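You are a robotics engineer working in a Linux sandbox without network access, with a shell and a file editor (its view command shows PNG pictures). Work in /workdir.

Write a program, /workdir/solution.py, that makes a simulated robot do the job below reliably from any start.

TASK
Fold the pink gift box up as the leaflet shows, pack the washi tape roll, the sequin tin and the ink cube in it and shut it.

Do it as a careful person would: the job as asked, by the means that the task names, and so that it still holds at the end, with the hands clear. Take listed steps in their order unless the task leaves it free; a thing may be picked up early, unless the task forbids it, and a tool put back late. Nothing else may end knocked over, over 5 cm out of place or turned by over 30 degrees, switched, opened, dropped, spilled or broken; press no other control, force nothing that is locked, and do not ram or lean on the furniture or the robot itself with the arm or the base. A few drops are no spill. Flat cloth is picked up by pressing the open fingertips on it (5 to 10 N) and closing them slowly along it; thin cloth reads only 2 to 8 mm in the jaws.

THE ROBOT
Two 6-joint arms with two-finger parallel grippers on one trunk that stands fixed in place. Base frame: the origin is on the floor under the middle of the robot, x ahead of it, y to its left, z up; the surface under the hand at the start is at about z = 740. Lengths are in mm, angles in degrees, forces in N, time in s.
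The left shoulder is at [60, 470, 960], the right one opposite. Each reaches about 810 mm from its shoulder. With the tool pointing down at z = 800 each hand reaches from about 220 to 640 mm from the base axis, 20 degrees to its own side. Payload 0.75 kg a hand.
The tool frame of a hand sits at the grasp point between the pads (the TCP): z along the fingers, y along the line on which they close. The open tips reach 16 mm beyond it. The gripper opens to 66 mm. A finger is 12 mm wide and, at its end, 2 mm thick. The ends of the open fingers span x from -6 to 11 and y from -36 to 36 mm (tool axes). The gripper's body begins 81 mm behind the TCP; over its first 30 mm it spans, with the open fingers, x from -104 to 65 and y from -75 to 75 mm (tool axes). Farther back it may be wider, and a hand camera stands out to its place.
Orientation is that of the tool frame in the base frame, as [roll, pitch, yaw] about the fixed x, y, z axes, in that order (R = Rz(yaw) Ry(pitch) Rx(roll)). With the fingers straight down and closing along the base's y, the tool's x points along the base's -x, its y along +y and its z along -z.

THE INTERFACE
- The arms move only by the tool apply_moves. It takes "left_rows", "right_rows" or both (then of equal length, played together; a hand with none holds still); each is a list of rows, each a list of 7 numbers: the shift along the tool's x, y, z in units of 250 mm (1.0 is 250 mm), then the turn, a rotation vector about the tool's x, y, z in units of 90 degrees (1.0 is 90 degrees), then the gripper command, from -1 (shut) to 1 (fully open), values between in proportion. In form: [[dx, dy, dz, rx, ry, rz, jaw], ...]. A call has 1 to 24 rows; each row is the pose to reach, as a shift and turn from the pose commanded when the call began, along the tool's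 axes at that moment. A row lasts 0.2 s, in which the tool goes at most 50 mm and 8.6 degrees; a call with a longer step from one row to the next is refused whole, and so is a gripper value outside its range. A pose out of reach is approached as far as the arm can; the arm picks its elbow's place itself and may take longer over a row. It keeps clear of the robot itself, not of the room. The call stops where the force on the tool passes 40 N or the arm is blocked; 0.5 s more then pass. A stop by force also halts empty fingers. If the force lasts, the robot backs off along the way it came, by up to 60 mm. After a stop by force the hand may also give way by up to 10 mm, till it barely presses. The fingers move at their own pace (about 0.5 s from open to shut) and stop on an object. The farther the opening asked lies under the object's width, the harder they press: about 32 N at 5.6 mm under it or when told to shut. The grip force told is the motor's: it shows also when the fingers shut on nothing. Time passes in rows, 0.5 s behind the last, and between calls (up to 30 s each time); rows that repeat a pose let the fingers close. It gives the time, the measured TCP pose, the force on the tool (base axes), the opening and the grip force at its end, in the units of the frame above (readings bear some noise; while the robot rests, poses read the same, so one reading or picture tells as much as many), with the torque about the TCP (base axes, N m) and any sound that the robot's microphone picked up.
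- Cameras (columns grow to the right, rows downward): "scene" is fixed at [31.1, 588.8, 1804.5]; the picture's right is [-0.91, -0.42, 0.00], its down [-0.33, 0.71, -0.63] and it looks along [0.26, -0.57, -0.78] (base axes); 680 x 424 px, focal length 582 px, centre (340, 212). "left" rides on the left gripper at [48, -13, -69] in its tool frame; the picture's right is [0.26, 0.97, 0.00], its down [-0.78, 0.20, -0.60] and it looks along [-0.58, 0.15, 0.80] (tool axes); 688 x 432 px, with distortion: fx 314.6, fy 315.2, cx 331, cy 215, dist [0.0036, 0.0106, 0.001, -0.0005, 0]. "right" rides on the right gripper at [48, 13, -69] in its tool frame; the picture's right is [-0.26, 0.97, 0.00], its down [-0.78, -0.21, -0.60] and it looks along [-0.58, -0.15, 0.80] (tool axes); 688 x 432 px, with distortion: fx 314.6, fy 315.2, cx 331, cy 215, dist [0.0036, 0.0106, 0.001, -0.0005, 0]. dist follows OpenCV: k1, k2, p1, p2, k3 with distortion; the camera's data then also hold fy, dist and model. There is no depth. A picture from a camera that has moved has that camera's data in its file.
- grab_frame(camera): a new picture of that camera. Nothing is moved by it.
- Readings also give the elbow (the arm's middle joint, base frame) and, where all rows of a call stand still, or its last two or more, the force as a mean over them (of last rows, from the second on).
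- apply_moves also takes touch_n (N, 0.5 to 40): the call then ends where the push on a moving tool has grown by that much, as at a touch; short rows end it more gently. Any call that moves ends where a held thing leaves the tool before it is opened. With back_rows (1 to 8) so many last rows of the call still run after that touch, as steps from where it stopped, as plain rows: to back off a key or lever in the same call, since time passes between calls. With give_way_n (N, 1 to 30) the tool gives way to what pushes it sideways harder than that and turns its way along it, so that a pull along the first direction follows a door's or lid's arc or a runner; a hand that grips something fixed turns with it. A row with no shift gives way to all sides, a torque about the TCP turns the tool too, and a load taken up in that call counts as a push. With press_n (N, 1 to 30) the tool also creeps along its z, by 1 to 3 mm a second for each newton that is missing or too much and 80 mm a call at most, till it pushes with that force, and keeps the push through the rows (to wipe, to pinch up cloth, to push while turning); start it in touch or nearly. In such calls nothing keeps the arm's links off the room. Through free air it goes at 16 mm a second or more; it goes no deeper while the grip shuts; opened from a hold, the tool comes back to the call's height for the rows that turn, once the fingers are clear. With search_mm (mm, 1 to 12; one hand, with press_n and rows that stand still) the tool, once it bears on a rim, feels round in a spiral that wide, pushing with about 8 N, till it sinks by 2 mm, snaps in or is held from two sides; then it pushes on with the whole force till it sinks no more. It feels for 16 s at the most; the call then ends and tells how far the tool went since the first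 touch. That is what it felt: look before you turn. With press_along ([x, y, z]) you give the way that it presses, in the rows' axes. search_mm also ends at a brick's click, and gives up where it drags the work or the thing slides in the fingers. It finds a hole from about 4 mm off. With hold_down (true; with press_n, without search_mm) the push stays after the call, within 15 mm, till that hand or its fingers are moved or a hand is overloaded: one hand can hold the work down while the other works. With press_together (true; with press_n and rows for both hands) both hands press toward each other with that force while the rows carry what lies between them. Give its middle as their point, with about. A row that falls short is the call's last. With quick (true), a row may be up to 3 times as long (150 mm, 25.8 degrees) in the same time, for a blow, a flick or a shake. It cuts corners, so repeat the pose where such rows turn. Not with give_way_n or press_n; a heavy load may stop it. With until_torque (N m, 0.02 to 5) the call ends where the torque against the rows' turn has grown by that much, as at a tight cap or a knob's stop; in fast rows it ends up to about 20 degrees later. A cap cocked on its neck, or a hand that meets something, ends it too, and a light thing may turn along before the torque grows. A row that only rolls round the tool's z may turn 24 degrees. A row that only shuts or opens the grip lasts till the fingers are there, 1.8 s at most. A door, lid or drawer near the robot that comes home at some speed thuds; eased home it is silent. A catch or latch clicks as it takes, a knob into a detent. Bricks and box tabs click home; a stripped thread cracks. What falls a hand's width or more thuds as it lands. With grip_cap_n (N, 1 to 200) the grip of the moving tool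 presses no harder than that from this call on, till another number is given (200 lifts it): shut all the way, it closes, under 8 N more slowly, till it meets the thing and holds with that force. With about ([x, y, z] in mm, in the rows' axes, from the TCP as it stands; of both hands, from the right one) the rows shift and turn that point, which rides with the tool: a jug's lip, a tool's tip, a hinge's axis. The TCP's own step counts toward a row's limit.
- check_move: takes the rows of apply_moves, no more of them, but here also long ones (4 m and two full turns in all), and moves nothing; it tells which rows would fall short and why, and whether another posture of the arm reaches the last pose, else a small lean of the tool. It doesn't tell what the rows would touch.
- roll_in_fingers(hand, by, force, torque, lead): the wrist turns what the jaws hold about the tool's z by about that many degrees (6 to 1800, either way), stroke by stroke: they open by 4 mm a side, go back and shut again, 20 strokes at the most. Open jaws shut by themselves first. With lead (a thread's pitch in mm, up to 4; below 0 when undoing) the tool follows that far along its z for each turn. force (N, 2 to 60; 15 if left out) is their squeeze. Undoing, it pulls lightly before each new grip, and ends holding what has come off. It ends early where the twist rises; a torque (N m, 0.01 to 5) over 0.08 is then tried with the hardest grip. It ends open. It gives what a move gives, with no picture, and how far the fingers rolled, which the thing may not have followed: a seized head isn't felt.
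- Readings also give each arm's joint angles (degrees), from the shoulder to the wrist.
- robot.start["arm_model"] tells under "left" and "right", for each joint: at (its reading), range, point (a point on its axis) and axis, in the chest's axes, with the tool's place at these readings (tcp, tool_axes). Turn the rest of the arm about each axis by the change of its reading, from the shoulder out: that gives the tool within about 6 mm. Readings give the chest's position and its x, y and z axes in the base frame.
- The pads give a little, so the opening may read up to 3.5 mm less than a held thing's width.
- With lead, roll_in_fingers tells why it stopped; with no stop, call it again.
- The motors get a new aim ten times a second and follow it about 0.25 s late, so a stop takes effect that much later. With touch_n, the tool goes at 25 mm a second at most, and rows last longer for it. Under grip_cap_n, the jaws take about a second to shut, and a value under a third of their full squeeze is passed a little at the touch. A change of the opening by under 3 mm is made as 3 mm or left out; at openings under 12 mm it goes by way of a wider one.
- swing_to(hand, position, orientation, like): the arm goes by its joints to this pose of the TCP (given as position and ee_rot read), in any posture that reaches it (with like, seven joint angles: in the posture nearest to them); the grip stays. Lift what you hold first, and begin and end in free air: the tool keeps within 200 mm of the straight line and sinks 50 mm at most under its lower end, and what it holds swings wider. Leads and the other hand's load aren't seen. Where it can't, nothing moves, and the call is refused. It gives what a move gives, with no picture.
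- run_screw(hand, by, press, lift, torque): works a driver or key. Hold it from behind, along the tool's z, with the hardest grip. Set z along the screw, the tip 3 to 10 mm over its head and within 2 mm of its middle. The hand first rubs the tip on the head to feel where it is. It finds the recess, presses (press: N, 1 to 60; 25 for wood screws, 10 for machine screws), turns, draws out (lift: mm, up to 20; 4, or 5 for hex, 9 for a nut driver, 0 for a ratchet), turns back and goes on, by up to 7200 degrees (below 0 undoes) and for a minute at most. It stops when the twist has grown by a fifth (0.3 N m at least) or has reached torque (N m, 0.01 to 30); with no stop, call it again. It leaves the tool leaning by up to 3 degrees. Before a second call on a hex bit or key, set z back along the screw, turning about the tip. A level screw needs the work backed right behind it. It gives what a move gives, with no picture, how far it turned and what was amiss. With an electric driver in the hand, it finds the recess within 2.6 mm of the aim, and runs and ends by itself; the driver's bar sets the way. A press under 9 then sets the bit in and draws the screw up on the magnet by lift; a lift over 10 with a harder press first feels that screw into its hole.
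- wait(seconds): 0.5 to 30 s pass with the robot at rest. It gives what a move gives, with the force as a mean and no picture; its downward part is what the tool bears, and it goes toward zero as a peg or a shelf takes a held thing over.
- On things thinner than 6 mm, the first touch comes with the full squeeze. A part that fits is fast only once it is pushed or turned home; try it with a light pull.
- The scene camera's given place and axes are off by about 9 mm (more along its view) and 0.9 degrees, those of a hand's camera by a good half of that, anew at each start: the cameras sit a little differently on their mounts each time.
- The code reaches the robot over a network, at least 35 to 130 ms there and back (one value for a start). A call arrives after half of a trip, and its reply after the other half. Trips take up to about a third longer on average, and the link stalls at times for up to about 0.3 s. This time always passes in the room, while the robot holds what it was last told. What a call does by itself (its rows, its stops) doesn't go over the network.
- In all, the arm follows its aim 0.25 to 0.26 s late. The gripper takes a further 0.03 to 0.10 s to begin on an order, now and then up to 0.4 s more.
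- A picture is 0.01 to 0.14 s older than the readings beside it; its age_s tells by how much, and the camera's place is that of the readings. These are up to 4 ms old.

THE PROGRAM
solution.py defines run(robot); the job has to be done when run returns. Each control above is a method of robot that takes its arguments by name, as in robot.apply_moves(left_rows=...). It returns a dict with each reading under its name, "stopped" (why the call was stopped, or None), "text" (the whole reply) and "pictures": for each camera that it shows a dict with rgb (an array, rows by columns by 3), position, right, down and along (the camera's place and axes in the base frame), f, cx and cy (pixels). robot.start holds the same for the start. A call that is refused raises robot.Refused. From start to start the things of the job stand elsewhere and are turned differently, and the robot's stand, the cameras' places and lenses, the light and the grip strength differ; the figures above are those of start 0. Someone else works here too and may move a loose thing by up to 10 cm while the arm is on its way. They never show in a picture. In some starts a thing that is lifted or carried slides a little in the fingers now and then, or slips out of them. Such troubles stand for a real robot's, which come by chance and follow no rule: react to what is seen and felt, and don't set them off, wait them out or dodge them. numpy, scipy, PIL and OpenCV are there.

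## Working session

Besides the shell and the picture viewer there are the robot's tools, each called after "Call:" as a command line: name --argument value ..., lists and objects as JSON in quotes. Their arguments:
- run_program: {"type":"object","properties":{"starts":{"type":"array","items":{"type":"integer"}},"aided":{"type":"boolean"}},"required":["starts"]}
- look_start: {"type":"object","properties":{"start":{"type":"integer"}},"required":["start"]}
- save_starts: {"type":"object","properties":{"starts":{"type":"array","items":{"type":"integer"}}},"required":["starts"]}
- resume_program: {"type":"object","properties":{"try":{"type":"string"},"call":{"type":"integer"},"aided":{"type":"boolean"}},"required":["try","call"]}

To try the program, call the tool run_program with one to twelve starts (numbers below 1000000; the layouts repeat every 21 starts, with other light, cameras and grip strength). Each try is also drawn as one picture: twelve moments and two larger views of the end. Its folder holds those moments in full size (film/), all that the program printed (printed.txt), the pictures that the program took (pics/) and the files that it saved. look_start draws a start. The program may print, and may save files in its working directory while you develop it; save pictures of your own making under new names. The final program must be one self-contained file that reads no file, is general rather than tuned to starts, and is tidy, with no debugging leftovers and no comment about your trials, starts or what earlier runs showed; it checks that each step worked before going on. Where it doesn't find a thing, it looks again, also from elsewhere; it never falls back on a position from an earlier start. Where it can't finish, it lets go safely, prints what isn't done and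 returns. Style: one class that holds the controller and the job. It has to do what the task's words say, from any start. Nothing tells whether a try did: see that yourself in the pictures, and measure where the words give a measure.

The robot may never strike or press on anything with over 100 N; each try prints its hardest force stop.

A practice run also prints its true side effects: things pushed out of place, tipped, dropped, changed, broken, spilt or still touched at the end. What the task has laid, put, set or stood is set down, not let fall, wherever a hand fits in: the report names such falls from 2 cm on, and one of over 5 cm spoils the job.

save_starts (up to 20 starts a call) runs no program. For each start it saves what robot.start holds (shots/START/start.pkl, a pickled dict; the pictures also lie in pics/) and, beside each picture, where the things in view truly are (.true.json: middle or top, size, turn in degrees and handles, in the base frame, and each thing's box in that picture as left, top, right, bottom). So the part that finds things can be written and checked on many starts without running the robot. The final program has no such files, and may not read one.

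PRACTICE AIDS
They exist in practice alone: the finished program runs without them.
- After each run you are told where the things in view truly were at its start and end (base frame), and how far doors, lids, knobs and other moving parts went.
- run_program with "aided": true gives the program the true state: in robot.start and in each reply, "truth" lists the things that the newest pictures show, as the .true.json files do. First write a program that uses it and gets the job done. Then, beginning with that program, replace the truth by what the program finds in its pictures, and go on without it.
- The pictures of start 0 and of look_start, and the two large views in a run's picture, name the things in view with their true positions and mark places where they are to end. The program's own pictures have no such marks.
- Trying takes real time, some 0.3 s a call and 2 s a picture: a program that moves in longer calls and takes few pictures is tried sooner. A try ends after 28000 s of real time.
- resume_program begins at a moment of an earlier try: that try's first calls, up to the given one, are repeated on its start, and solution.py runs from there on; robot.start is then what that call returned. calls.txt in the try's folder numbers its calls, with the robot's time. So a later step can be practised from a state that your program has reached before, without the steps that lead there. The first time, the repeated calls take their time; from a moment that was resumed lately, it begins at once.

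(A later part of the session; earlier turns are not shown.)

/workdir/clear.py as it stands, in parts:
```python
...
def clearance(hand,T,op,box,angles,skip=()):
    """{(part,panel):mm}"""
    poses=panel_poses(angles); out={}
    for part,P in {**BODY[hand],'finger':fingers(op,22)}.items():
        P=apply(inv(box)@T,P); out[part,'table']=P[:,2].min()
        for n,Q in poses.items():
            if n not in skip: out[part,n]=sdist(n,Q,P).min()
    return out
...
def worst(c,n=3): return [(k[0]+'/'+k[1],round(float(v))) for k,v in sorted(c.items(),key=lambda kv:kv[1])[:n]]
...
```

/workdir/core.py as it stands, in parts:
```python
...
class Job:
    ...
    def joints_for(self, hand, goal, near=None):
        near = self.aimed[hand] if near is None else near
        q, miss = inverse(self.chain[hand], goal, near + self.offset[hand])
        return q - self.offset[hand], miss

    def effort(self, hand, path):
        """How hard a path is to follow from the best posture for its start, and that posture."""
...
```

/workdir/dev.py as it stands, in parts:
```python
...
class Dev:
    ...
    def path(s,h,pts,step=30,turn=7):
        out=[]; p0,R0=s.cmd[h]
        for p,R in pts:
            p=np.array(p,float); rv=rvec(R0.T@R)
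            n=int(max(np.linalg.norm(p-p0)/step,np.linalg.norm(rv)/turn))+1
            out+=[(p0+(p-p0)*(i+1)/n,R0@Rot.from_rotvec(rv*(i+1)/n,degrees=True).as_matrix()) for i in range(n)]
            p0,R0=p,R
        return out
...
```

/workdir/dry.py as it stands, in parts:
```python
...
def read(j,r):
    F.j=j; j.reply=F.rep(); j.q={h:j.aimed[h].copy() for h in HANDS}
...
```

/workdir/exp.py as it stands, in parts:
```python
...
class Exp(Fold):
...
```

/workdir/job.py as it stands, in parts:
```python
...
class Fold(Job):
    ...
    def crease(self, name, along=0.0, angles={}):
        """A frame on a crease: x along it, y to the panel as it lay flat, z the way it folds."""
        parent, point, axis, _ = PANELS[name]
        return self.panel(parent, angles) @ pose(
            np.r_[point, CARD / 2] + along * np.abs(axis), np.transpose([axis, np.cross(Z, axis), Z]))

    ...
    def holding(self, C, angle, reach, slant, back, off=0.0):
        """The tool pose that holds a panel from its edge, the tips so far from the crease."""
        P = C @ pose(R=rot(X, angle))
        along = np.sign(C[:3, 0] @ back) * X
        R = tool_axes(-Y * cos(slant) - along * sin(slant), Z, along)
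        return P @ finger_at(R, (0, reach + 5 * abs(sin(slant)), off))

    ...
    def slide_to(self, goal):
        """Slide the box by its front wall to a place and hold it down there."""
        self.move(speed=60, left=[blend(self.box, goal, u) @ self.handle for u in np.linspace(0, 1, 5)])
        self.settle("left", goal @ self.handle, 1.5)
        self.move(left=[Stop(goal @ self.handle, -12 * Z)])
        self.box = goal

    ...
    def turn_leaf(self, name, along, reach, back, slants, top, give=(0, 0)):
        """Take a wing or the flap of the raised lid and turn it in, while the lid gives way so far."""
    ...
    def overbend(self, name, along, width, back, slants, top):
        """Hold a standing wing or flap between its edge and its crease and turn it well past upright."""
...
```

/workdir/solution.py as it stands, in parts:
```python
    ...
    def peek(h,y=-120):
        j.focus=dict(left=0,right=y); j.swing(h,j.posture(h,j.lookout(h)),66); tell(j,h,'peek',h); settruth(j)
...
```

```bash
cd /workdir && cat exp.py dry.py solution.py sheet.py clear.py
```

```text
from job import *
import pickle,time,glob
np.set_printoptions(precision=1,suppress=True,linewidth=200)
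class Exp(Fold):
    log=[]
    def rel(s,h): return inv(s.box)@s.tool(h)
    def tip(s,h,f=0):
        return apply(s.rel(h),(3,f*s.reply[h+'_opening']/2,16.3))
    def say(s,h,tag="",f=0):
        r=s.reply; C=s.tool(h,s.order[h]); 
        print(f"{tag} t{r['clock']} {h[0]} tip",s.tip(h,f),'cmd-meas',s.box[:3,:3].T@(C[:3,3]-s.tool(h)[:3,3]),'dq',np.round(s.order[h]-s.q[h],2).tolist(),'F',s.box[:3,:3].T@r[h+'_contact_force'],'op',r[h+'_opening'],r['stopped'] or '',[l for l in r['text'].split('\n') if not l.startswith(('left_','right_','chest','clock','left joints','right joints'))] or '')
    def force(s,h):
        J=forward(s.chain[h],s.q[h])[1]; t=np.radians(s.order[h]-s.q[h]-s.lead[h]*.92)*STIFFNESS*1000
        return s.box[:3,:3].T@np.linalg.lstsq(J[:3,:3].T,t[:3],rcond=None)[0]
    def brief(s,h,tag='',f=0): print(tag,h[0],'tip',s.tip(h,f),'Fest',s.force(h),s.reply['stopped'] or '',end=' ')
    def look(s,h):
        v=Job.look(s,h); s.log.append(dict(view={k:x for k,x in v.items() if k not in('pink','light','grey','logs')},cam=s.camera(v),box=s.box,angles=dict(s.angles),tools={k:s.tool(k) for k in HANDS},jaw={k:s.reply[k+'_opening'] for k in HANDS},truth=s.truth)); return v
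    def dump(s): s.note(); pickle.dump(s.log,open('log.pkl','wb')); pickle.dump(STATES,open('states.pkl','wb'))
    def note(s): STATES[s.robot.n]=pickle.dumps({k:v for k,v in s.__dict__.items() if k not in('robot','reply','q','trace')})
    def move(s,*a,**k):
        s.note()
        try: Job.move(s,*a,**k)
        except Failed: print('STOP',s.robot.n,s.reply['stopped'],[l for l in s.reply['text'].split('\n') if 'reach' in l]); raise
        finally: s.note()
    def see(s,tag='',h='left'): s.look(h); s.show(f'#{s.robot.n} {tag}')
    def state(s): return dict(offset=s.offset,mount=s.mount,box=s.box,angles=s.angles,lead=s.lead,order=s.order,aimed=s.aimed,jaw=s.jaw,chain=s.chain,load=s.load)
    def keep(s,name): pickle.dump(s.state(),open(f'/workdir/st_{name}.pkl','wb')); print('KEEP',name,'call',s.robot.n)
    def setup(s):
        t=time.time(); views,place=s.survey(); E=s.calibrate(views,place)
        print('cal',[(len(e),round(float(np.median(np.abs(e))),2)) for e in E],s.box[:3,3],rotvec(s.box[:3,:3])[2].round(1),s.offset,[ (s.mount[h]-MOUNT[h])[:3,3] for h in HANDS],round(time.time()-t))
    @property
    def truth(s): return s.robot.truth
    def show(s,tag=''):
        T=s.truth
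        if T is None: return
        T=T if isinstance(T,list) else T['things']
        print(tag,'TRUTH',[(t['centre'],t['yaw']-180 if t['yaw']>0 else t['yaw']+180,t['tilt']) for t in T if t['name']=='pink gift box'],{t['name'][14:]:t['now'] for t in T if 'now' in t and abs(t['now'])>1.5})
class Wrap:
    def __init__(s,r): s.r=r; s.start=r.start; s.Refused=r.Refused; s.n=0; s.truth=r.start.get('truth')
    def __getattr__(s,k):
        f=getattr(s.r,k)
        def g(**a):
            s.n+=1; o=f(**a)
            if o.get('truth') is not None: s.truth=o['truth']
            return o
        return g
def resume(robot,name,call=25,cls=Exp):
    if name=='cal': st=pickle.load(open(f'/workdir/st_{name}.pkl','rb'))
    else: st=pickle.loads(pickle.load(open(glob.glob(f'/workdir/runs/{name}*/states.pkl')[0],'rb'))[call])
    j=cls.__new__(cls); j.robot=Wrap(robot); j.robot.n=call; j.stiction={h:STICTION.copy() for h in HANDS}; j.load={h:np.zeros(6) for h in HANDS}; j.__dict__.update(st); j.load={h:np.r_[j.load[h],0,0,0][:6] for h in HANDS}; j.q={}; j.read(robot.start); return j
STATES={}
def tipped(R,tip,f=0,opening=0):
    """tool pose (box frame) putting finger f's tip at tip"""
    return pose(np.array(tip,float)-R@np.array([3,f*opening/2,16.3]),R)
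def along(d,flip):
    """tool axes in flat panel coords: z along d, y = flip*normal"""
    z=unit(np.r_[d,0]); y=flip*Z; return np.transpose([np.cross(y,z),y,z])
def fold(**k):
    return panel_poses({**FLAT,**{n.replace('_',' '):a for n,a in k.items()}})
def corner(R,opening=66):
    """tool coords of the lower finger's lowest tip corner (inner face), and its height when the finger touches the table"""
    f=-np.sign(R[2,1]); x=8 if R[2,0]<0 else -2
    return np.array([x,f*opening/2,16.3]),abs(R[2,1])*1.6
def put(R,c,p): return pose(np.array(p,float)-R@c,R)
def check(j,free=(),tag=''):
    e,m=j.inspect(free); print(tag,'FIT',len(e),'med',np.median(np.abs(e)).round(2),j.box[:2,3],rotvec(j.box[:3,:3])[2].round(1),{n:round(float(j.angles[n]),1) for n in free},end=' '); j.show(f'#{j.robot.n}')
def true(j,name):
    T=j.truth
    if T is None: return np.nan
    T=T if isinstance(T,list) else T['things']
    name=name.replace('near','right').replace('far','left')
    return next((t['now'] for t in T if t['name'][14:]==name),np.nan)

def tell(j,h,tag,cam=None):
    r=j.reply; b=j.box[:3,:3].T
    print(tag,h[0],'tip',j.tip(h),'F',b@r[h+'_contact_force'],'M',np.round(b@r[h+'_wrist_torque'],2).tolist(),'op',r[h+'_opening'],r[h+'_grip_force'],end=' ')
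    if cam: j.see(h=cam)
    else: print('#',j.robot.n)
def retruth(j,gauge=(6.6,-3.8)):
    T=j.truth
    if T is None: return
    T=T if isinstance(T,list) else T['things']
    for t in T:
        if t['name']=='pink gift box': j.box=on_table(t['centre'][0]+gauge[0],t['centre'][1]+gauge[1],(t['yaw'])%360-180)

SHORT={'right side':'nS','left side':'fS','right front ear':'nFE','left front ear':'fFE','right back ear':'nBE','left back ear':'fBE','front wall':'FW','wall top':'RIM','inner wall':'IN','back wall':'BW','lid':'LID','lid flap':'FLAP','right lid wing':'nW','left lid wing':'fW'}
LAST={}
def things(j):
    T=j.truth
    return [] if T is None else T if isinstance(T,list) else T['things']
def changes(j):
    now={SHORT.get(t['name'][14:],t['name']):t['now'] for t in things(j) if 'now' in t}
    out=' '.join(f'{k}={v:.0f}' for k,v in now.items() if abs(v-LAST.get(k,0))>1.2)
    LAST.update({k:v for k,v in now.items() if abs(v-LAST.get(k,0))>1.2})
    for t in things(j):
        if t['name']=='pink gift box':
            b=(round(t['centre'][0]),round(t['centre'][1]),round(t['yaw']%360-180),t['tilt'])
            if b!=LAST.get('box'): out+=f' box{b}'; LAST['box']=b
    return out
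def tell(j,h,tag,cam=None):
    r=j.reply; b=j.box[:3,:3].T; heard=[l for l in r['text'].split('\n') if 'sound' in l.lower() or 'click' in l.lower()]
    if cam: j.look(cam)
    print(f'#{j.robot.n}',tag,h[0],'tip',j.tip(h).round().astype(int).tolist(),'F',(b@r[h+'_contact_force']).round().astype(int).tolist(),'op',r[h+'_opening'],round(r[h+'_grip_force']),'|',changes(j),*heard)
def settruth(j,gauge=(6.6,-3.8)):
    retruth(j,gauge)
    for n in j.angles:
        v=true(j,{'front':'front wall','rim':'wall top','inner':'inner wall','back':'back wall','flap':'lid flap'}.get(n,n).replace(' wing',' lid wing'))
        if v==v: j.angles[n]=v
    for t in things(j):
        if t['name']=='pink gift box lid' and true(j,'back wall')!=true(j,'back wall'):
            p=apply(inv(j.box),np.array(t['centre'])+[*gauge,0]); L=np.radians(t['now'])
            j.angles['back']=np.degrees(np.arctan2(p[2]-1.5,-71.5-p[1])-np.arctan2(66.6*np.sin(L),45.1+66.6*np.cos(L)))
"""kinematic dry run of solution.py: python dry.py [v]"""
import sys,os; sys.path.insert(0,'/workdir'); os.makedirs('/tmp/dry',exist_ok=True); os.chdir('/tmp/dry')
import exp,clear; from exp import *
import importlib.util,inspect as I
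def where():
    return next((f'{f.function}:{f.lineno}' for f in I.stack()[2:] if f.filename.endswith(('job.py','solution.py'))),'')
class Fake:
    Refused=RuntimeError
    def __init__(s): s.start={'fake':1}; s.t=0; s.j=None; s.cap=200
    def rep(s):
        r=dict(stopped=None,text='',clock=s.t,pictures={})
        for h in HANDS: r.update({h+'_opening':45 if s.cap<20 and s.j.jaw[h]<12 else max(s.j.jaw[h],2),h+'_grip_force':0,h+'_contact_force':np.zeros(3),h+'_wrist_torque':np.zeros(3)})
        return r
    def apply_moves(s,**k):
        s.cap=k.get('grip_cap_n',s.cap)
        for h in HANDS:
            if h+'_rows' in k:
                R=np.vstack([np.zeros(7),k[h+'_rows']]); 
                for a,b in zip(R,R[1:]):
                    d=np.linalg.norm(a[:3]-b[:3])*250; an=np.linalg.norm(rotvec(rot(a[3:6]*90).T@rot(b[3:6]*90)))
                    if d>50 or an>8.6: print('ROW TOO LONG',h,d,an)
                n=len(R)-1
        s.t+=.2*n+.5; return s.rep()
    def wait(s,seconds): s.t+=seconds; return s.rep()
F=Fake()
def read(j,r):
    F.j=j; j.reply=F.rep(); j.q={h:j.aimed[h].copy() for h in HANDS}
Job.read=read
plan0=Job.plan
def plan(j,h,path,speed):
    st=plan0(j,h,path,speed); o=HANDS[h=='left']; W={}; other=clear.cloud(o,j.tool(o,j.aimed[o]),j.jaw[o])
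    for q,_,_,jaw in st[::2]+st[-1:]:
        T=j.tool(h,q)
        if T[2,3]<900:
            for k,v in clear.clearance(h,T,jaw,j.box,j.angles,getattr(j,'moving',())).items():
                if v<(1.5 if k[0]=='finger' else 6): W[k]=min(v,W.get(k,99))
        P=clear.cloud(h,T,jaw); P=P[P[:,1]<-245]
        if len(P) and P[:,2].min()<775 and not getattr(j,'picking',0): W['items','']=min(P[:,2].min()-760,W.get(('items',''),99))
        d=clear.platform(h,T,jaw)
        if d<12: W['body','']=min(d,W.get(('body',''),99))
        d=clear.apart(other,clear.cloud(h,T,jaw))
        if d<25: W['hand','hand']=min(d,W.get(('hand','hand'),99))
    Q=np.array([x[0] for x in st])
    if Q[:,2].min()<40: W['elbow','']=Q[:,2].min()
    if W: print('!',where(),h[0],clear.worst(W,5))
    return st
Job.plan=plan
choose0=Job.choose
def choose(j,h,choices,path_for,penalty=lambda c:0):
    try: return choose0(j,h,choices,path_for,penalty)
    except Failed:
        for T in path_for(choices[0]):
            c,q=j.effort(h,[T]); print('! pose',T[:3,3],'z',T[:3,2].round(2).tolist(),'wrist d',round(np.linalg.norm(T[:3,3]-200*T[:3,2]-j.chain[h]['points'][1])),q)
        print('! limits',j.chain[h]['limits'].T.tolist()); raise
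Job.choose=choose
def look(j,h): j.robot.n+=1; return None
Exp.look=look
Exp.locate=lambda j,v,free=(),**k:(np.zeros(3),None)
sp=importlib.util.spec_from_file_location('sol','/workdir/solution.py'); m=importlib.util.module_from_spec(sp); sp.loader.exec_module(m)
if len(sys.argv)<2:
    import io,contextlib
    buf=io.StringIO()
    try:
        with contextlib.redirect_stdout(buf): m.run(F)
    except Failed as e: print('FAILED',e,where()); sys.exit()
    finally: print('\n'.join(l for l in buf.getvalue().split('\n') if 'TOO' in l or l.startswith('!')))
else: m.run(F)
print('dry ok',round(F.t))
import sys; sys.path.insert(0,'/workdir')
from exp import *
def run(robot):
    j=resume(robot,'068',393)
    try: go(j)
    finally: j.dump()
def go(j):
    def peek(h,y=-120):
        j.focus=dict(left=0,right=y); j.swing(h,j.posture(h,j.lookout(h)),66); tell(j,h,'peek',h); settruth(j)
    loud=lambda t,*hs:[tell(j,k,t,k) for k in hs]
    j.trace=lambda t,*hs:loud(t,*hs) if t in('turned','plunge','squeezed','down','lid') else [j.look(h) for h in hs]
    peek('right')
    j.overbend('far wing',-195,37,-Y,(38,),157); peek('right')
    j.slide_to(on_table(450,10,8)); peek('right')
    j.overbend('near wing',-195,37,-Y,(38,),157); peek('right')
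    j.slide_to(on_table(410,10,0)); peek('right')
    j.turn_leaf('flap',-10,14,-X,range(10,51,10),120,(12,12)); peek('right')
    j.overbend('flap',0,35,-X,(0,10,20,30),165); peek('right')
import sys,glob
from PIL import Image,ImageDraw
def sheet(fs,cols=2,scale=1,rot=False,out='/workdir/v/a.png',crop=None):
    ims=[]
    for f in fs:
        m=Image.open(f).convert('RGB') if isinstance(f,str) else Image.fromarray(f)
        if crop: m=m.crop(crop)
        if rot: m=m.rotate(180)
        m=m.resize((int(m.width*scale),int(m.height*scale)),Image.LANCZOS)
        if isinstance(f,str): ImageDraw.Draw(m).text((3,3),f.split('/')[-1],fill=(0,255,0))
        ims.append(m)
    w=max(m.width for m in ims);h=max(m.height for m in ims)
    W=Image.new('RGB',(w*cols,h*((len(ims)+cols-1)//cols)))
    for i,m in enumerate(ims): W.paste(m,((i%cols)*w,(i//cols)*h))
    W.save(out)
if __name__=='__main__':
    sheet(sys.argv[3:],int(sys.argv[1]),float(sys.argv[2]))
"""dev: clearance of the gripper model from card, table and the other hand"""
from geo import *
def boxpts(x,y,z,n=8):
    g=np.stack(np.meshgrid(*[np.linspace(a,b,max(2,int((b-a)/n)+1)) for a,b in (x,y,z)],indexing='ij'),-1)
    m=np.zeros(g.shape[:3],bool); m[[0,-1]]=1; m[:,[0,-1]]=1; m[:,:,[0,-1]]=1
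    return g[m]
BODY={h:dict(rail=boxpts((-25,35),(-54,54),(-125,-81)),d405=boxpts((-104,-25),(-22,22),(-135,-81)),
   cam=boxpts((35,65),(-13*s-15,-13*s+15),(-100,-66)),wrist=boxpts((-30,30),(-30,30),(-260,-125),12)) for h,s in (('left',1),('right',-1))}
def fingers(op,lo=0,hi=97):
    return np.array([(x,s*(op/2+t),16.3-u) for u in np.arange(lo,hi,3.) for x in np.linspace(-2-.19*u,8.1+.21*u,4) for t in np.linspace(.3,1.6+.43*u,3) for s in (-1,1)])
def sdist(name,T,P):
    L=apply(inv(T),P); a=HULLS[name]; d=unit(np.roll(a,-1,0)-a); out=np.c_[d[:,1],-d[:,0]]
    e=(L[:,:2]@out.T-(a*out).sum(1)).max(1); h=np.abs(L[:,2]-1.5)-1.5
    return np.hypot(np.maximum(e,0),np.maximum(h,0))
def clearance(hand,T,op,box,angles,skip=()):
    """{(part,panel):mm}"""
    poses=panel_poses(angles); out={}
    for part,P in {**BODY[hand],'finger':fingers(op,22)}.items():
        P=apply(inv(box)@T,P); out[part,'table']=P[:,2].min()
        for n,Q in poses.items():
            if n not in skip: out[part,n]=sdist(n,Q,P).min()
    return out
def cloud(hand,T,op): return apply(T,np.vstack(list(BODY[hand].values())+[fingers(op)]))
def apart(A,B):
    from scipy.spatial import cKDTree
    return cKDTree(A).query(B)[0].min()
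def worst(c,n=3): return [(k[0]+'/'+k[1],round(float(v))) for k,v in sorted(c.items(),key=lambda kv:kv[1])[:n]]
def platform(hand,T,op,xp=200,zp=825):
    P=cloud(hand,T,op); return np.hypot(np.maximum(P[:,0]-xp,0),np.maximum(P[:,2]-zp,0)).min()
```

```bash
cd /workdir && cat > t3.py <<'EOF'
import sys; sys.path.insert(0,'/workdir')
from exp import *
import glob
st=pickle.loads(pickle.load(open(glob.glob('/workdir/runs/068*/states.pkl')[0],'rb'))[393])
j=Exp.__new__(Exp); j.__dict__.update(st); j.q=dict(j.aimed)
print(j.angles)
for name in ('near wing','far wing'):
  for place in [(445,10,5),(445,50,-5),(445,50,5),(470,50,0),(470,60,10),(470,30,20),(445,60,-10),(430,70,0),(400,10,-24),(410,40,-20)]:
    j.box=on_table(*place); C=j.crease(name,-195,{'back':38,'lid':9})
    def held(slant, angle, out=0.0): return j.holding(C, angle - 95, -11, slant, -Y, 37/2 - 1) @ pose((0, 0, -out))
    print(name,place,[ (s,round(min(j.effort('right',[held(s,80,45),held(s,80),held(s,157)])[0],9999))) for s in (20,30,38,46,54)], round(min(j.effort('left',[j.box@j.handle])[0],9999)))
EOF
python t3.py
```

```text
{'front': 89.5, 'rim': 93.6, 'inner': 87.0, 'back': 41.0, 'lid': 6.6, 'flap': -1.2, 'far side': 90.3, 'far front ear': 89.6, 'far back ear': 92.9, 'far wing': 83.185, 'near side': 91.6, 'near front ear': 89.6, 'near back ear': 94.3, 'near wing': 79.7}
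near wing (445, 10, 5) [(20, 2725), (30, 2706), (38, 2316), (46, 9999), (54, 9999)] 80
near wing (445, 50, -5) [(20, 2790), (30, 2809), (38, 2422), (46, 2096), (54, 1246)] 80
near wing (445, 50, 5) [(20, 2706), (30, 2683), (38, 2290), (46, 9999), (54, 9999)] 80
near wing (470, 50, 0) [(20, 2125), (30, 2214), (38, 1959), (46, 920), (54, 9999)] 79
near wing (470, 60, 10) [(20, 1674), (30, 612), (38, 9999), (46, 9999), (54, 9999)] 79
near wing (470, 30, 20) [(20, 9999), (30, 9999), (38, 9999), (46, 9999), (54, 9999)] 83
near wing (445, 60, -10) [(20, 2759), (30, 2767), (38, 2778), (46, 2304), (54, 1398)] 85
near wing (430, 70, 0) [(20, 2812), (30, 2834), (38, 2449), (46, 2065), (54, 1209)] 85
near wing (400, 10, -24) [(20, 2662), (30, 2662), (38, 2665), (46, 2181), (54, 1260)] 81
near wing (410, 40, -20) [(20, 2684), (30, 2685), (38, 2688), (46, 2203), (54, 1284)] 93
far wing (445, 10, 5) [(20, 9999), (30, 9999), (38, 9999), (46, 9999), (54, 9999)] 80
far wing (445, 50, -5) [(20, 9999), (30, 9999), (38, 9999), (46, 9999), (54, 9999)] 80
far wing (445, 50, 5) [(20, 9999), (30, 9999), (38, 9999), (46, 9999), (54, 9999)] 80
far wing (470, 50, 0) [(20, 9999), (30, 9999), (38, 9999), (46, 9999), (54, 9999)] 79
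far wing (470, 60, 10) [(20, 9999), (30, 9999), (38, 9999), (46, 9999), (54, 9999)] 79
far wing (470, 30, 20) [(20, 9999), (30, 9999), (38, 9999), (46, 9999), (54, 9999)] 83
far wing (445, 60, -10) [(20, 9999), (30, 9999), (38, 9999), (46, 9999), (54, 524)] 85
far wing (430, 70, 0) [(20, 9999), (30, 9999), (38, 9999), (46, 9999), (54, 9999)] 85
far wing (400, 10, -24) [(20, 911), (30, 1512), (38, 1090), (46, 286), (54, 277)] 81
far wing (410, 40, -20) [(20, 9999), (30, 398), (38, 312), (46, 294), (54, 280)] 93
```

```bash
cd /workdir && cat > t3.py <<'EOF'
import sys; sys.path.insert(0,'/workdir')
from exp import *
import glob,clear
st=pickle.loads(pickle.load(open(glob.glob('/workdir/runs/068*/states.pkl')[0],'rb'))[393])
j=Exp.__new__(Exp); j.__dict__.update(st); j.q=dict(j.aimed)
for name in ('near wing','far wing'):
  j.box=on_table(420,10,0)
  for along in (-195,-212):
   for s in (0,15,30,44):
    C=j.crease(name,along); T=j.holding(C,152,21,s,-Y)
    print(name,along,s,clear.worst(clear.clearance('right',T,3,j.box,{**j.angles,name:152},(name,)),4))
  for place in [(445,10,5),(420,10,-8),(420,30,-8),(400,10,-24),(430,30,-24)]:
    j.box=on_table(*place); C=j.crease(name,-205,{'back':40,'lid':9})
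    def held(slant, angle, out=0.0): return j.holding(C, angle , 21, slant, -Y) @ pose((0, 0, -out))
    for a0 in (0,70):
      print(name,place,a0,[ (s,round(min(j.effort('right',[held(s,a0,45)]+[held(s,a) for a in np.linspace(a0,152,5)])[0],9999))) for s in (10,20,30,38,46)])
EOF
python t3.py
```

```text
near wing -195 0 [('rail/far wing', 0), ('d405/far back ear', 2), ('d405/far side', 3), ('rail/lid', 6)]
near wing -195 15 [('rail/far wing', 0), ('rail/flap', 2), ('rail/lid', 2), ('finger/lid', 7)]
near wing -195 30 [('rail/lid', 0), ('rail/flap', 0), ('rail/far wing', 2), ('finger/flap', 4)]
near wing -195 44 [('rail/flap', 0), ('finger/lid', 0), ('finger/flap', 0), ('rail/lid', 2)]
near wing -212 0 [('rail/far wing', 0), ('d405/far back ear', 6), ('rail/lid', 6), ('finger/lid', 8)]
near wing -212 15 [('rail/far wing', 0), ('rail/flap', 2), ('rail/lid', 4), ('finger/lid', 7)]
near wing -212 30 [('rail/flap', 0), ('finger/flap', 4), ('rail/lid', 4), ('finger/lid', 5)]
near wing -212 44 [('rail/flap', 0), ('finger/flap', 0), ('finger/lid', 1), ('rail/lid', 11)]
near wing (445, 10, 5) 0 [(10, 9999), (20, 9999), (30, 9999), (38, 2118), (46, 1121)]
near wing (445, 10, 5) 70 [(10, 9999), (20, 9999), (30, 9999), (38, 411), (46, 301)]
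near wing (420, 10, -8) 0 [(10, 9999), (20, 2918), (30, 2842), (38, 1911), (46, 994)]
near wing (420, 10, -8) 70 [(10, 9999), (20, 318), (30, 275), (38, 254), (46, 234)]
near wing (420, 30, -8) 0 [(10, 9999), (20, 2994), (30, 2837), (38, 1900), (46, 980)]
near wing (420, 30, -8) 70 [(10, 9999), (20, 407), (30, 280), (38, 256), (46, 235)]
near wing (400, 10, -24) 0 [(10, 2799), (20, 2770), (30, 2684), (38, 1738), (46, 807)]
near wing (400, 10, -24) 70 [(10, 407), (20, 246), (30, 217), (38, 202), (46, 188)]
near wing (430, 30, -24) 0 [(10, 9999), (20, 2842), (30, 2712), (38, 1759), (46, 824)]
near wing (430, 30, -24) 70 [(10, 9999), (20, 382), (30, 239), (38, 215), (46, 197)]
far wing -195 0 [('rail/near wing', 1), ('d405/near back ear', 2), ('d405/near side', 2), ('rail/lid', 6)]
far wing -195 15 [('rail/near wing', 0), ('rail/flap', 2), ('rail/lid', 2), ('finger/lid', 7)]
far wing -195 30 [('rail/lid', 0), ('rail/flap', 0), ('rail/near wing', 3), ('finger/flap', 4)]
far wing -195 44 [('rail/flap', 0), ('finger/lid', 0), ('finger/flap', 0), ('cam/flap', 0)]
far wing -212 0 [('rail/near wing', 1), ('d405/near back ear', 6), ('rail/lid', 6), ('finger/lid', 8)]
far wing -212 15 [('rail/near wing', 0), ('rail/flap', 2), ('rail/lid', 4), ('finger/lid', 7)]
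far wing -212 30 [('rail/flap', 0), ('finger/flap', 4), ('rail/lid', 4), ('finger/lid', 5)]
far wing -212 44 [('rail/flap', 0), ('finger/flap', 0), ('finger/lid', 1), ('cam/flap', 8)]
far wing (445, 10, 5) 0 [(10, 9999), (20, 9999), (30, 9999), (38, 9999), (46, 9999)]
far wing (445, 10, 5) 70 [(10, 9999), (20, 9999), (30, 9999), (38, 9999), (46, 9999)]
far wing (420, 10, -8) 0 [(10, 9999), (20, 9999), (30, 9999), (38, 9999), (46, 9999)]
far wing (420, 10, -8) 70 [(10, 9999), (20, 9999), (30, 9999), (38, 9999), (46, 663)]
far wing (420, 30, -8) 0 [(10, 9999), (20, 9999), (30, 9999), (38, 9999), (46, 9999)]
far wing (420, 30, -8) 70 [(10, 9999), (20, 9999), (30, 9999), (38, 9999), (46, 9999)]
far wing (400, 10, -24) 0 [(10, 9999), (20, 9999), (30, 975), (38, 780), (46, 479)]
far wing (400, 10, -24) 70 [(10, 9999), (20, 9999), (30, 485), (38, 333), (46, 314)]
far wing (430, 30, -24) 0 [(10, 9999), (20, 9999), (30, 9999), (38, 604), (46, 501)]
far wing (430, 30, -24) 70 [(10, 9999), (20, 9999), (30, 9999), (38, 545), (46, 335)]
```

```bash
cd /workdir && cat > t3.py <<'EOF'
import sys; sys.path.insert(0,'/workdir')
from exp import *
import glob,clear
st=pickle.loads(pickle.load(open(glob.glob('/workdir/runs/068*/states.pkl')[0],'rb'))[393])
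j=Exp.__new__(Exp); j.__dict__.update(st); j.q=dict(j.aimed)
j.angles.update({'far wing':76,'near wing':76})
for name in ('near wing','far wing'):
  j.box=on_table(420,10,0)
  for back in (-Y,):
   for s in (50,55,60):
    C=j.crease(name,-195)
    print(name,s,[clear.worst(clear.clearance('right',j.holding(C,a,15,s,back),3,j.box,{**j.angles,name:a},(name,)),2) for a in (0,90,110,120)])
   for s in (55,65,75):
    C=j.crease(name,-195)
    print(name,'over',s,[clear.worst(clear.clearance('right',j.holding(C,a-95,-11,s,back,17.5),op,j.box,{**j.angles,name:a},(name,)),2) for a,op in ((76,59),(120,38),(158,38))])
  for place in [(435,10,0),(420,10,-8),(420,30,-8),(410,10,-16)]:
    j.box=on_table(*place); C=j.crease(name,-195,{'back':40,'lid':9})
    def held(slant, angle, out=0.0): return j.holding(C, angle , 15, slant, -Y) @ pose((0, 0, -out))
    def over(slant, angle, out=0.0): return j.holding(C, angle-95, -11, slant, -Y,17.5) @ pose((0, 0, -out))
    print(name,place,[ (s,round(min(j.effort('right',[held(s,0,45)]+[held(s,a) for a in np.linspace(0,118,5)])[0],9999))) for s in (50,55,60,65)],
     [ (s,round(min(j.effort('right',[over(s,70,45)]+[over(s,a) for a in np.linspace(70,158,5)])[0],9999))) for s in (55,65,75)])
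EOF
python t3.py
```

```text
near wing 50 [[('finger/lid', 25), ('finger/flap', 25)], [('finger/lid', 24), ('cam/flap', 30)], [('finger/lid', 18), ('cam/flap', 25)], [('finger/lid', 14), ('finger/flap', 21)]]
near wing 55 [[('finger/lid', 23), ('finger/flap', 23)], [('finger/lid', 22), ('cam/flap', 24)], [('finger/lid', 17), ('cam/flap', 19)], [('finger/lid', 13), ('rail/flap', 16)]]
near wing 60 [[('finger/lid', 21), ('finger/flap', 22)], [('cam/flap', 19), ('finger/lid', 20)], [('finger/lid', 15), ('cam/flap', 17)], [('finger/lid', 11), ('rail/flap', 12)]]
near wing over 55 [[('finger/lid', 9), ('cam/flap', 13)], [('finger/lid', 0), ('finger/flap', 9)], [('finger/lid', 0), ('cam/flap', 9)]]
near wing over 65 [[('cam/flap', 7), ('finger/lid', 8)], [('finger/lid', 0), ('finger/flap', 5)], [('finger/lid', 1), ('cam/flap', 2)]]
near wing over 75 [[('cam/flap', 0), ('finger/lid', 7)], [('finger/lid', 0), ('cam/flap', 0)], [('finger/lid', 0), ('cam/flap', 3)]]
near wing (435, 10, 0) [(50, 1070), (55, 706), (60, 9999), (65, 9999)] [(55, 9999), (65, 9999), (75, 9999)]
near wing (420, 10, -8) [(50, 947), (55, 559), (60, 590), (65, 686)] [(55, 1957), (65, 9999), (75, 9999)]
near wing (420, 30, -8) [(50, 932), (55, 541), (60, 569), (65, 644)] [(55, 1941), (65, 9999), (75, 9999)]
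near wing (410, 10, -16) [(50, 846), (55, 448), (60, 461), (65, 483)] [(55, 1857), (65, 660), (75, 9999)]
far wing 50 [[('finger/lid', 25), ('finger/flap', 25)], [('finger/lid', 24), ('cam/flap', 27)], [('cam/flap', 18), ('finger/lid', 18)], [('cam/flap', 14), ('finger/lid', 14)]]
far wing 55 [[('finger/lid', 23), ('finger/flap', 23)], [('cam/flap', 20), ('finger/lid', 22)], [('cam/flap', 14), ('finger/lid', 17)], [('cam/flap', 9), ('finger/lid', 13)]]
far wing 60 [[('finger/lid', 21), ('finger/flap', 22)], [('cam/flap', 14), ('finger/lid', 20)], [('cam/flap', 8), ('finger/lid', 15)], [('cam/flap', 7), ('finger/lid', 11)]]
far wing over 55 [[('finger/lid', 9), ('finger/flap', 15)], [('finger/lid', 0), ('finger/flap', 9)], [('finger/lid', 0), ('cam/flap', 8)]]
far wing over 65 [[('finger/lid', 8), ('finger/flap', 11)], [('finger/lid', 0), ('finger/flap', 5)], [('finger/lid', 1), ('cam/flap', 2)]]
far wing over 75 [[('finger/lid', 7), ('finger/flap', 7)], [('finger/lid', 0), ('cam/flap', 3)], [('cam/flap', 0), ('finger/lid', 0)]]
far wing (435, 10, 0) [(50, 9999), (55, 9999), (60, 9999), (65, 9999)] [(55, 9999), (65, 556), (75, 287)]
far wing (420, 10, -8) [(50, 9999), (55, 576), (60, 421), (65, 392)] [(55, 336), (65, 300), (75, 271)]
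far wing (420, 30, -8) [(50, 9999), (55, 627), (60, 434), (65, 393)] [(55, 338), (65, 299), (75, 270)]
far wing (410, 10, -16) [(50, 411), (55, 391), (60, 373), (65, 357)] [(55, 307), (65, 287), (75, 268)]
```

```bash
cd /workdir && nproc && cat > t3.py <<'EOF'
import sys; sys.path.insert(0,'/workdir')
from exp import *
import glob,clear,itertools
from multiprocessing import Pool
st=pickle.loads(pickle.load(open(glob.glob('/workdir/runs/068*/states.pkl')[0],'rb'))[393])
j=Exp.__new__(Exp); j.__dict__.update(st); j.q=dict(j.aimed)
def f(a):
    name,place,back=a
    j.box=on_table(*place); C=j.crease(name,-195,{'back':38,'lid':8})
    def over(slant, angle, out=0.0): return j.holding(C, angle-95, -11, slant, back*Y,17.5) @ pose((0, 0, -out))
    r=[j.effort('right',[over(s,70,45)]+[over(s,a) for a in np.linspace(70,158,5)]) for s in (50,60,70)]
    return name,place,back,[round(min(c,9999)) for c,q in r],min(r,key=lambda x:x[0])[1]
with Pool(4) as p:
    for r in p.map(f,[('near wing',pl,b) for pl in itertools.product((420,450,480),(0,50),(-25,0,20)) for b in (-1,1)]):
        if min(r[3])<1200: print(*r)
EOF
OMP_NUM_THREADS=1 python t3.py
```

```text
2
near wing (420, 0, -25) -1 [2724, 1649, 490] [  73.4    6.4  145.4 -127.6   33.7   24.2]
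near wing (420, 50, -25) -1 [2696, 1614, 442] [  76.3   12.3  135.3 -118.4   32.4   16.2]
near wing (450, 0, -25) -1 [2743, 1670, 523] [  66.7    7.6  143.3 -136.2   30.7   27.3]
near wing (450, 50, -25) -1 [2714, 1633, 470] [  70.5   13.3  133.5 -125.1   29.4   18.3]
near wing (480, 0, -25) -1 [2760, 1690, 564] [  60.5    9.3  140.5 -144.7   28.    30.9]
near wing (480, 50, -25) -1 [2732, 1652, 495] [  65.2   14.7  131.1 -131.7   26.5   20.8]
```

```bash
cd /workdir && cat > t3.py <<'EOF'
import sys; sys.path.insert(0,'/workdir')
from exp import *
import glob,clear,itertools
st=pickle.loads(pickle.load(open(glob.glob('/workdir/runs/068*/states.pkl')[0],'rb'))[393])
j=Exp.__new__(Exp); j.__dict__.update(st); j.q=dict(j.aimed)
print(j.chain['right']['limits'].T)
for name in ('near wing','far wing'):
 for lid in (8,20):
  j.box=on_table(420,30,-24); j.angles.update({'back':38,'lid':lid}); C=j.crease(name,-205)
  def over(slant, angle, out=0.0): return j.holding(C, angle-95, -11, slant, -Y,17.5) @ pose((0, 0, -out))
  def held(slant, angle, out=0.0): return j.holding(C, angle , 15, slant, -Y) @ pose((0, 0, -out))
  for path in ([over(68,72,45)]+[over(68,a) for a in np.linspace(72,158,5)],[held(55,0,45)]+[held(55,a) for a in np.linspace(0,122,5)]):
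    c,q=j.effort('right',path); print(name,lid,round(c))
    for T in path:
        q,_=j.joints_for('right',T,q); print('   ',q,T[:3,3])
  print([clear.worst(clear.clearance('right',over(68,a),op,j.box,{**j.angles,name:a},(name,)),3) for a,op in ((72,59),(120,38),(158,38))])
EOF
OMP_NUM_THREADS=1 python t3.py
```

```text
[[-172. -101.   19. -172. -102. -172.]
 [ 172.   67.  175.  172.  123.  172.]]
near wing 8 389
    [  76.     8.1  140.8 -119.3   34.3   18.8] [ 245.3 -112.2  878.9]
    [  71.8   16.8  134.6 -128.    34.    24.7] [273.2 -87.7 853.4]
    [  71.4   15.5  129.7 -104.1   27.7   21. ] [279.5 -88.7 855. ]
    [ 69.1  14.7 125.1 -75.8  23.8  11.3] [285.5 -91.5 854.9]
    [ 65.5  14.5 121.2 -45.8  22.8  -0.7] [290.3 -95.6 853.2]
    [ 61.2  14.7 118.5 -18.3  24.  -10.5] [ 293.3 -100.6  850. ]
near wing 8 379
    [ 89.   16.2 129.  -80.9  49.9  15. ] [ 215.5 -100.2  867.7]
    [ 83.1  22.5 125.8 -88.7  46.5  19.1] [249.5 -87.3 841.2]
    [ 77.8  20.3 114.2 -53.1  43.6   5.5] [258.  -78.8 852.1]
    [ 69.   20.3 105.  -21.9  46.4  -3.7] [272.  -76.1 860. ]
    [ 58.8  21.5 100.2   4.5  50.3  -7.1] [287.5 -79.9 862.7]
    [ 48.5  23.  101.1  28.8  52.6  -8. ] [300.4 -89.3 859.4]
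[[('finger/lid', 7), ('finger/flap', 9), ('cam/flap', 12)], [('finger/lid', 0), ('finger/flap', 3), ('cam/flap', 12)], [('finger/lid', 1), ('finger/flap', 5), ('cam/flap', 9)]]
near wing 20 309
    [ 74.3   7.  128.2 -74.6  27.1 -32.1] [255.4 -89.5 896. ]
    [ 71.   15.4 123.9 -85.2  24.2 -23.2] [280.8 -70.6 864.1]
    [ 70.6  16.6 117.6 -58.6  29.2 -29.6] [287.2 -71.3 865.3]
    [ 68.6  17.9 111.7 -39.1  35.1 -29.8] [293.2 -74.1 865.3]
    [ 65.6  19.3 106.7 -23.9  40.6 -25.9] [297.9 -78.5 863.9]
    [ 61.8  20.3 103.4 -10.9  44.9 -19.6] [300.7 -84.  861.5]
near wing 20 352
    [ 85.9  16.3 117.4 -60.6  51.5 -15.4] [224.7 -79.6 885.4]
    [ 81.1  22.1 115.8 -66.3  46.7 -12.1] [256.2 -72.3 854.1]
    [ 76.3  25.2 100.3 -37.3  56.  -17. ] [265.6 -61.9 862.4]
    [ 68.6  28.7  87.9 -16.   65.6 -13.4] [280.1 -57.8 868.4]
    [59.7 31.1 81.8  2.5 71.  -4.8] [295.9 -61.2 870.5]
    [50.6 31.1 84.1 20.6 70.1  4.7] [308.5 -71.2 868. ]
[[('finger/lid', 7), ('finger/flap', 9), ('cam/flap', 12)], [('finger/lid', 0), ('finger/flap', 3), ('cam/flap', 12)], [('finger/lid', 1), ('finger/flap', 5), ('cam/flap', 9)]]
far wing 8 285
    [ 16.3  24.8 111.1  75.6  56.6   3.6] [ 431.2 -195.   878.9]
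    [ 21.4  29.9 108.5  80.5  52.6   1.7] [ 430.8 -157.9  853.4]
    [ 23.5  29.1 104.3  67.7  52.4  -5.4] [ 425.8 -153.9  855. ]
    [ 26.4  27.8 101.9  55.9  51.1 -13.3] [ 419.7 -151.3  854.9]
    [ 29.9  26.  101.4  44.9  48.  -22. ] [ 413.4 -150.5  853.2]
    [ 33.6  23.9 103.1  34.3  42.9 -31. ] [ 407.8 -151.5  850. ]
far wing 8 374
    [13.4 37.3 88.9 58.  75.6 -3. ] [ 460.  -209.1  867.7]
    [17.8 39.9 90.1 61.1 70.6 -4.4] [ 446.9 -175.2  841.2]
    [ 24.   37.9  82.   42.3  70.8 -11.4] [ 447.5 -163.1  852.1]
    [ 31.8  33.9  81.5  24.4  66.1 -20.6] [ 440.2 -151.   860. ]
    [ 40.4  28.3  88.6   5.7  55.4 -28.2] [ 426.9 -142.   862.7]
    [ 48.5  23.  101.1 -18.6  40.6 -28. ] [ 411.3 -138.7  859.4]
[[('finger/lid', 7), ('finger/flap', 9), ('rail/flap', 23)], [('finger/lid', 0), ('finger/flap', 3), ('cam/flap', 14)], [('finger/lid', 1), ('finger/flap', 5), ('cam/flap', 8)]]
far wing 20 257
    [ 21.6  24.3 100.5  57.3  56.1  29.8] [ 441.3 -172.3  896. ]
    [25.6 29.4 99.  60.7 51.4 28.2] [ 438.4 -140.7  864.1]
    [27.7 30.6 93.1 49.1 56.1 19.8] [ 433.6 -136.4  865.3]
    [30.5 31.1 89.  38.5 59.3 10. ] [ 427.5 -133.8  865.3]
    [33.9 30.7 87.2 28.6 60.2 -1. ] [ 421.1 -133.3  863.9]
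    [ 37.4  29.3  88.1  19.1  58.4 -12.5] [ 415.1 -134.9  861.5]
far wing 20 379
    [17.9 38.7 77.6 47.9 80.  16.6] [ 469.2 -188.5  885.4]
    [21.5 40.8 80.3 50.  74.4 15.2] [ 453.6 -160.1  854.1]
    [27.8 43.7 66.5 32.6 82.4  5.5] [ 455.1 -146.2  862.4]
    [35.4 43.2 61.8 16.2 83.9 -8.5] [ 448.3 -132.7  868.4]
    [ 43.4  38.2  69.   -0.1  76.  -22.9] [ 435.3 -123.3  870.5]
    [ 50.7  31.1  84.1 -17.4  61.  -32.8] [ 419.4 -120.6  868. ]
[[('finger/lid', 7), ('finger/flap', 9), ('rail/flap', 23)], [('finger/lid', 0), ('finger/flap', 3), ('cam/flap', 14)], [('finger/lid', 1), ('finger/flap', 5), ('cam/flap', 8)]]
```

```bash
cd /workdir && python - <<'EOF'
import re
s=open('solution.py').read()
s=s[:s.index("    peek('right')\n    j.overbend")]+"""    j.slide_to(on_table(420,30,-24)); peek('right')
    j.overbend('far wing',-205,37,-Y,(68,),158); peek('right')
    j.overbend('near wing',-205,37,-Y,(68,),158); peek('right')
    j.slide_to(on_table(410,10,0)); peek('right')
    j.turn_leaf('flap',-10,14,-X,range(10,51,10),112,(12,12)); peek('right')
    j.overbend('flap',0,35,-X,(0,10,20,30,40),165); peek('right')
"""
open('solution.py','w').write(s)
EOF
python dry.py | grep -v "finger/[a-z ]*', [01])\]"
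```

```text
! slide_to:308 l [('finger/front', 0), ('finger/rim', 0), ('finger/inner', 0), ('finger/near front ear', 0), ('cam/front', 2)]
! slide_to:310 l [('finger/front', 1), ('cam/front', 2), ('cam/near side', 3), ('cam/rim', 3), ('cam/inner', 5)]
! far wing 68 [ 17.4  23.3 106.8  65.7  57.9   4.4]
! near wing 68 [  76.8    5.   137.7 -101.4   30.8    7.5]
! flap 10 [ 16.8   2.3 125.4  62.2  44.4 -21.3]
! turn_leaf:365 r [('finger/lid', 0), ('cam/near wing', 0)]
! flap 0 [  6.9  24.  119.4  85.9  71.6 -50.9]
dry ok 125
```

Call:
resume_program --try "068_start3" --call 393 --aided true

```text
start 3: the program ran to its end; ended at 867 s after 75 calls; force stops 0; side effects: gift box front is still touched; gift box inner is still touched; picture: runs/070_start3/film.png
truly, at the start (base frame, mm): pink gift box middle [416.0, 35.0, 741.0], turned 179.0 degrees; washi tape roll middle [380.0, -333.0, 750.0], turned -89.0 degrees; pink gift box inside top [416.0, 33.0, 743.0], turned 179.0 degrees; sequin tin middle [453.0, -317.0, 750.0], turned -84.0 degrees; ink cube middle [537.0, -336.0, 750.0], turned -82.0 degrees; pink gift box right side middle [312.0, 37.0, 741.0], turned to 0.0 degrees (shut 90.0, open 0.0); price board middle [409.0, -487.0, 777.0], turned -90.0 degrees; ball nut middle [329.0, -455.0, 752.0], turned -90.0 degrees; pink gift box right front ear middle [314.0, 134.0, 741.0], turned to -0.0 degrees (shut 90.0, open 0.0); pink gift box lid flap middle [411.0, -233.0, 741.0], turned to 0.0 degrees (shut 90.0, open 0.0); pink gift box front wall middle [418.0, 129.0, 741.0], turned to -0.0 degrees (shut 90.0, open 0.0); pink gift box right back ear middle [310.0, -57.0, 741.0], turned to 0.0 degrees (shut 90.0, open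 0.0); header sign middle [489.0, -487.0, 779.0], turned -90.0 degrees; pink gift box wall top middle [419.0, 155.0, 741.0], turned to -0.0 degrees (shut 90.0, open 0.0); pink gift box back wall middle [414.0, -59.0, 741.0], turned to -0.0 degrees (shut 90.0, open 0.0); stand post middle [574.0, -452.0, 835.0], turned -90.0 degrees
truly, at the end (base frame, mm): pink gift box middle [405.0, 14.0, 742.0], turned -178.0 degrees; washi tape roll middle [380.0, -333.0, 750.0], turned -89.0 degrees; pink gift box inside top [405.0, 12.0, 744.0], turned -178.0 degrees; sequin tin middle [453.0, -317.0, 750.0], turned -84.0 degrees; ink cube middle [537.0, -336.0, 750.0], turned -82.0 degrees; pink gift box front wall middle [402.0, 86.0, 764.0], turned to 89.5 degrees (shut 90.0, open 0.0); pink gift box inner wall middle [403.0, 80.0, 764.0], turned to 86.7 degrees (shut 90.0, open 0.0); pink gift box wall top middle [403.0, 83.0, 786.0], turned to 93.9 degrees (shut 90.0, open 0.0); pink gift box right front ear middle [350.0, 81.0, 763.0], turned to 89.6 degrees (shut 90.0, open 0.0); pink gift box lid flap middle [412.0, -187.0, 861.0], turned to 99.2 degrees (shut 90.0, open 0.0); pink gift box right side middle [324.0, 11.0, 765.0], turned to 91.5 degrees (shut 90.0, open 0.0); pink gift box left side middle [486.0, 17.0, 765.0], turned to 90.2 degrees (shut 90.0, open 0.0); pink gift box right lid wing middle [335.0, -143.0, 822.0], turned to 95.0 degrees (shut 90.0, open 0.0); pink gift box right back ear middle [352.0, -54.0, 765.0], turned to 94.2 degrees (shut 90.0, open 0.0); pink gift box lid middle [411.0, -148.0, 807.0], turned to 7.5 degrees (shut 90.0, open 0.0); pink gift box left back ear middle [463.0, -51.0, 765.0], turned to 92.7 degrees (shut 90.0,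 open 0.0)
truly, parts that move: pink gift box right side turns from 90 (shut) to 0 (open) degrees: 0 at the start, 0 to 91.6 on the way, 91.5 at the end; pink gift box right front ear turns from 90 (shut) to 0 (open) degrees: -0 at the start, -0 to 89.8 on the way, 89.6 at the end; pink gift box lid flap turns from 90 (shut) to 0 (open) degrees: 0 at the start, -3.5 to 167.5 on the way, 99.2 at the end; pink gift box front wall turns from 90 (shut) to 0 (open) degrees: -0 at the start, -0 to 90.4 on the way, 89.5 at the end; pink gift box right back ear turns from 90 (shut) to 0 (open) degrees: 0 at the start, 0 to 94.3 on the way, 94.2 at the end; pink gift box wall top turns from 90 (shut) to 0 (open) degrees: -0 at the start, -0 to 93.9 on the way, 93.9 at the end; pink gift box back wall turns from 90 (shut) to 0 (open) degrees: -0 at the start, -0 to 41 on the way, 31 at the end; pink gift box inner wall turns from 90 (shut) to 0 (open) degrees: 87.4 at the start, 86.7 to 87.4 on the way, 86.7 at the end
#397 peek r tip [-72, -222, 159] F [-1, -5, 0] op 65.8 0 | FW=90 IN=87 RIM=94 nFE=90 nS=92 fS=90 nW=80 LID=7 nBE=94 fBE=93 box(414, 36, -23, 0)
! far wing 68 [ 17.4  24.4 104.9  64.9  58.9   4.8]
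#407 turned r tip [76, -152, 110] F [-4, -6, 2] op 39.5 13 | fW=79 fFE=90 box(413, 36, -22, 0)
#409 turned r tip [70, -152, 109] F [2, 1, -2] op 37.5 10 | fW=99 LID=10
#411 turned r tip [62, -157, 104] F [1, 0, -2] op 37.2 11 | fW=129 LID=12
#413 turned r tip [57, -166, 96] F [2, 2, 0] op 36.4 12 | fW=155 LID=14 box(413, 36, -23, 0)
#418 peek r tip [-72, -224, 157] F [-1, 0, 3] op 65.5 0 | LID=9 box(413, 36, -22, 0)
! near wing 68 [  74.9    4.6  140.6 -112.2   29.9   16. ]
#424 turned r tip [-76, -156, 105] F [0, 3, 1] op 40.6 12 | BW=36 box(412, 36, -22, 0)
#426 turned r tip [-69, -154, 108] F [-1, 0, -3] op 37.2 12 | nW=100 LID=7 box(412, 35, -22, 0)
#428 turned r tip [-62, -160, 101] F [0, 1, -3] op 37.0 11 | nW=132 LID=9
#430 turned r tip [-59, -167, 93] F [-1, -7, 4] op 36.4 11 | nW=160 LID=12
#435 peek r tip [-73, -223, 155] F [-1, -4, -1] op 66.1 0 | nW=95 LID=9
#439 peek r tip [-73, -222, 158] F [0, 0, 3] op 66.1 0 |  box(405, 15, 2, 0)
! flap 10 [ 13.5   5.9 124.   65.5  47.9 -28.3]
#446 turned r tip [-9, -200, 138] F [-6, -5, 1] op 2.2 21 | FLAP=49 LID=12 fW=92 box(406, 15, 2, 0)
#448 turned r tip [-9, -227, 80] F [-4, -5, 2] op 2.2 20 | FLAP=108 LID=9
#452 peek r tip [-71, -221, 161] F [4, 4, -1] op 66.1 0 | FLAP=62
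! flap 0 [  2.9  34.7 114.8  87.9  82.1 -58.8]
#457 turned r tip [1, -196, 129] F [-6, -2, 4] op 44.2 12 | LID=7 box(406, 15, 2, 1)
#459 turned r tip [1, -190, 122] F [1, 1, -4] op 37.8 11 | FLAP=96 box(406, 15, 2, 2)
#461 turned r tip [-1, -189, 108] F [-4, -2, -1] op 35.8 11 | FLAP=132 LID=10 box(405, 14, 2, 1)
#463 turned r tip [-1, -194, 99] F [-5, -3, 1] op 35.0 11 | FLAP=168 LID=13 BW=31 box(405, 14, 2, 0)
#468 peek r tip [-72, -222, 160] F [6, 4, -1] op 65.5 0 | FLAP=99 LID=8 box(405, 14, 2, 1)
```

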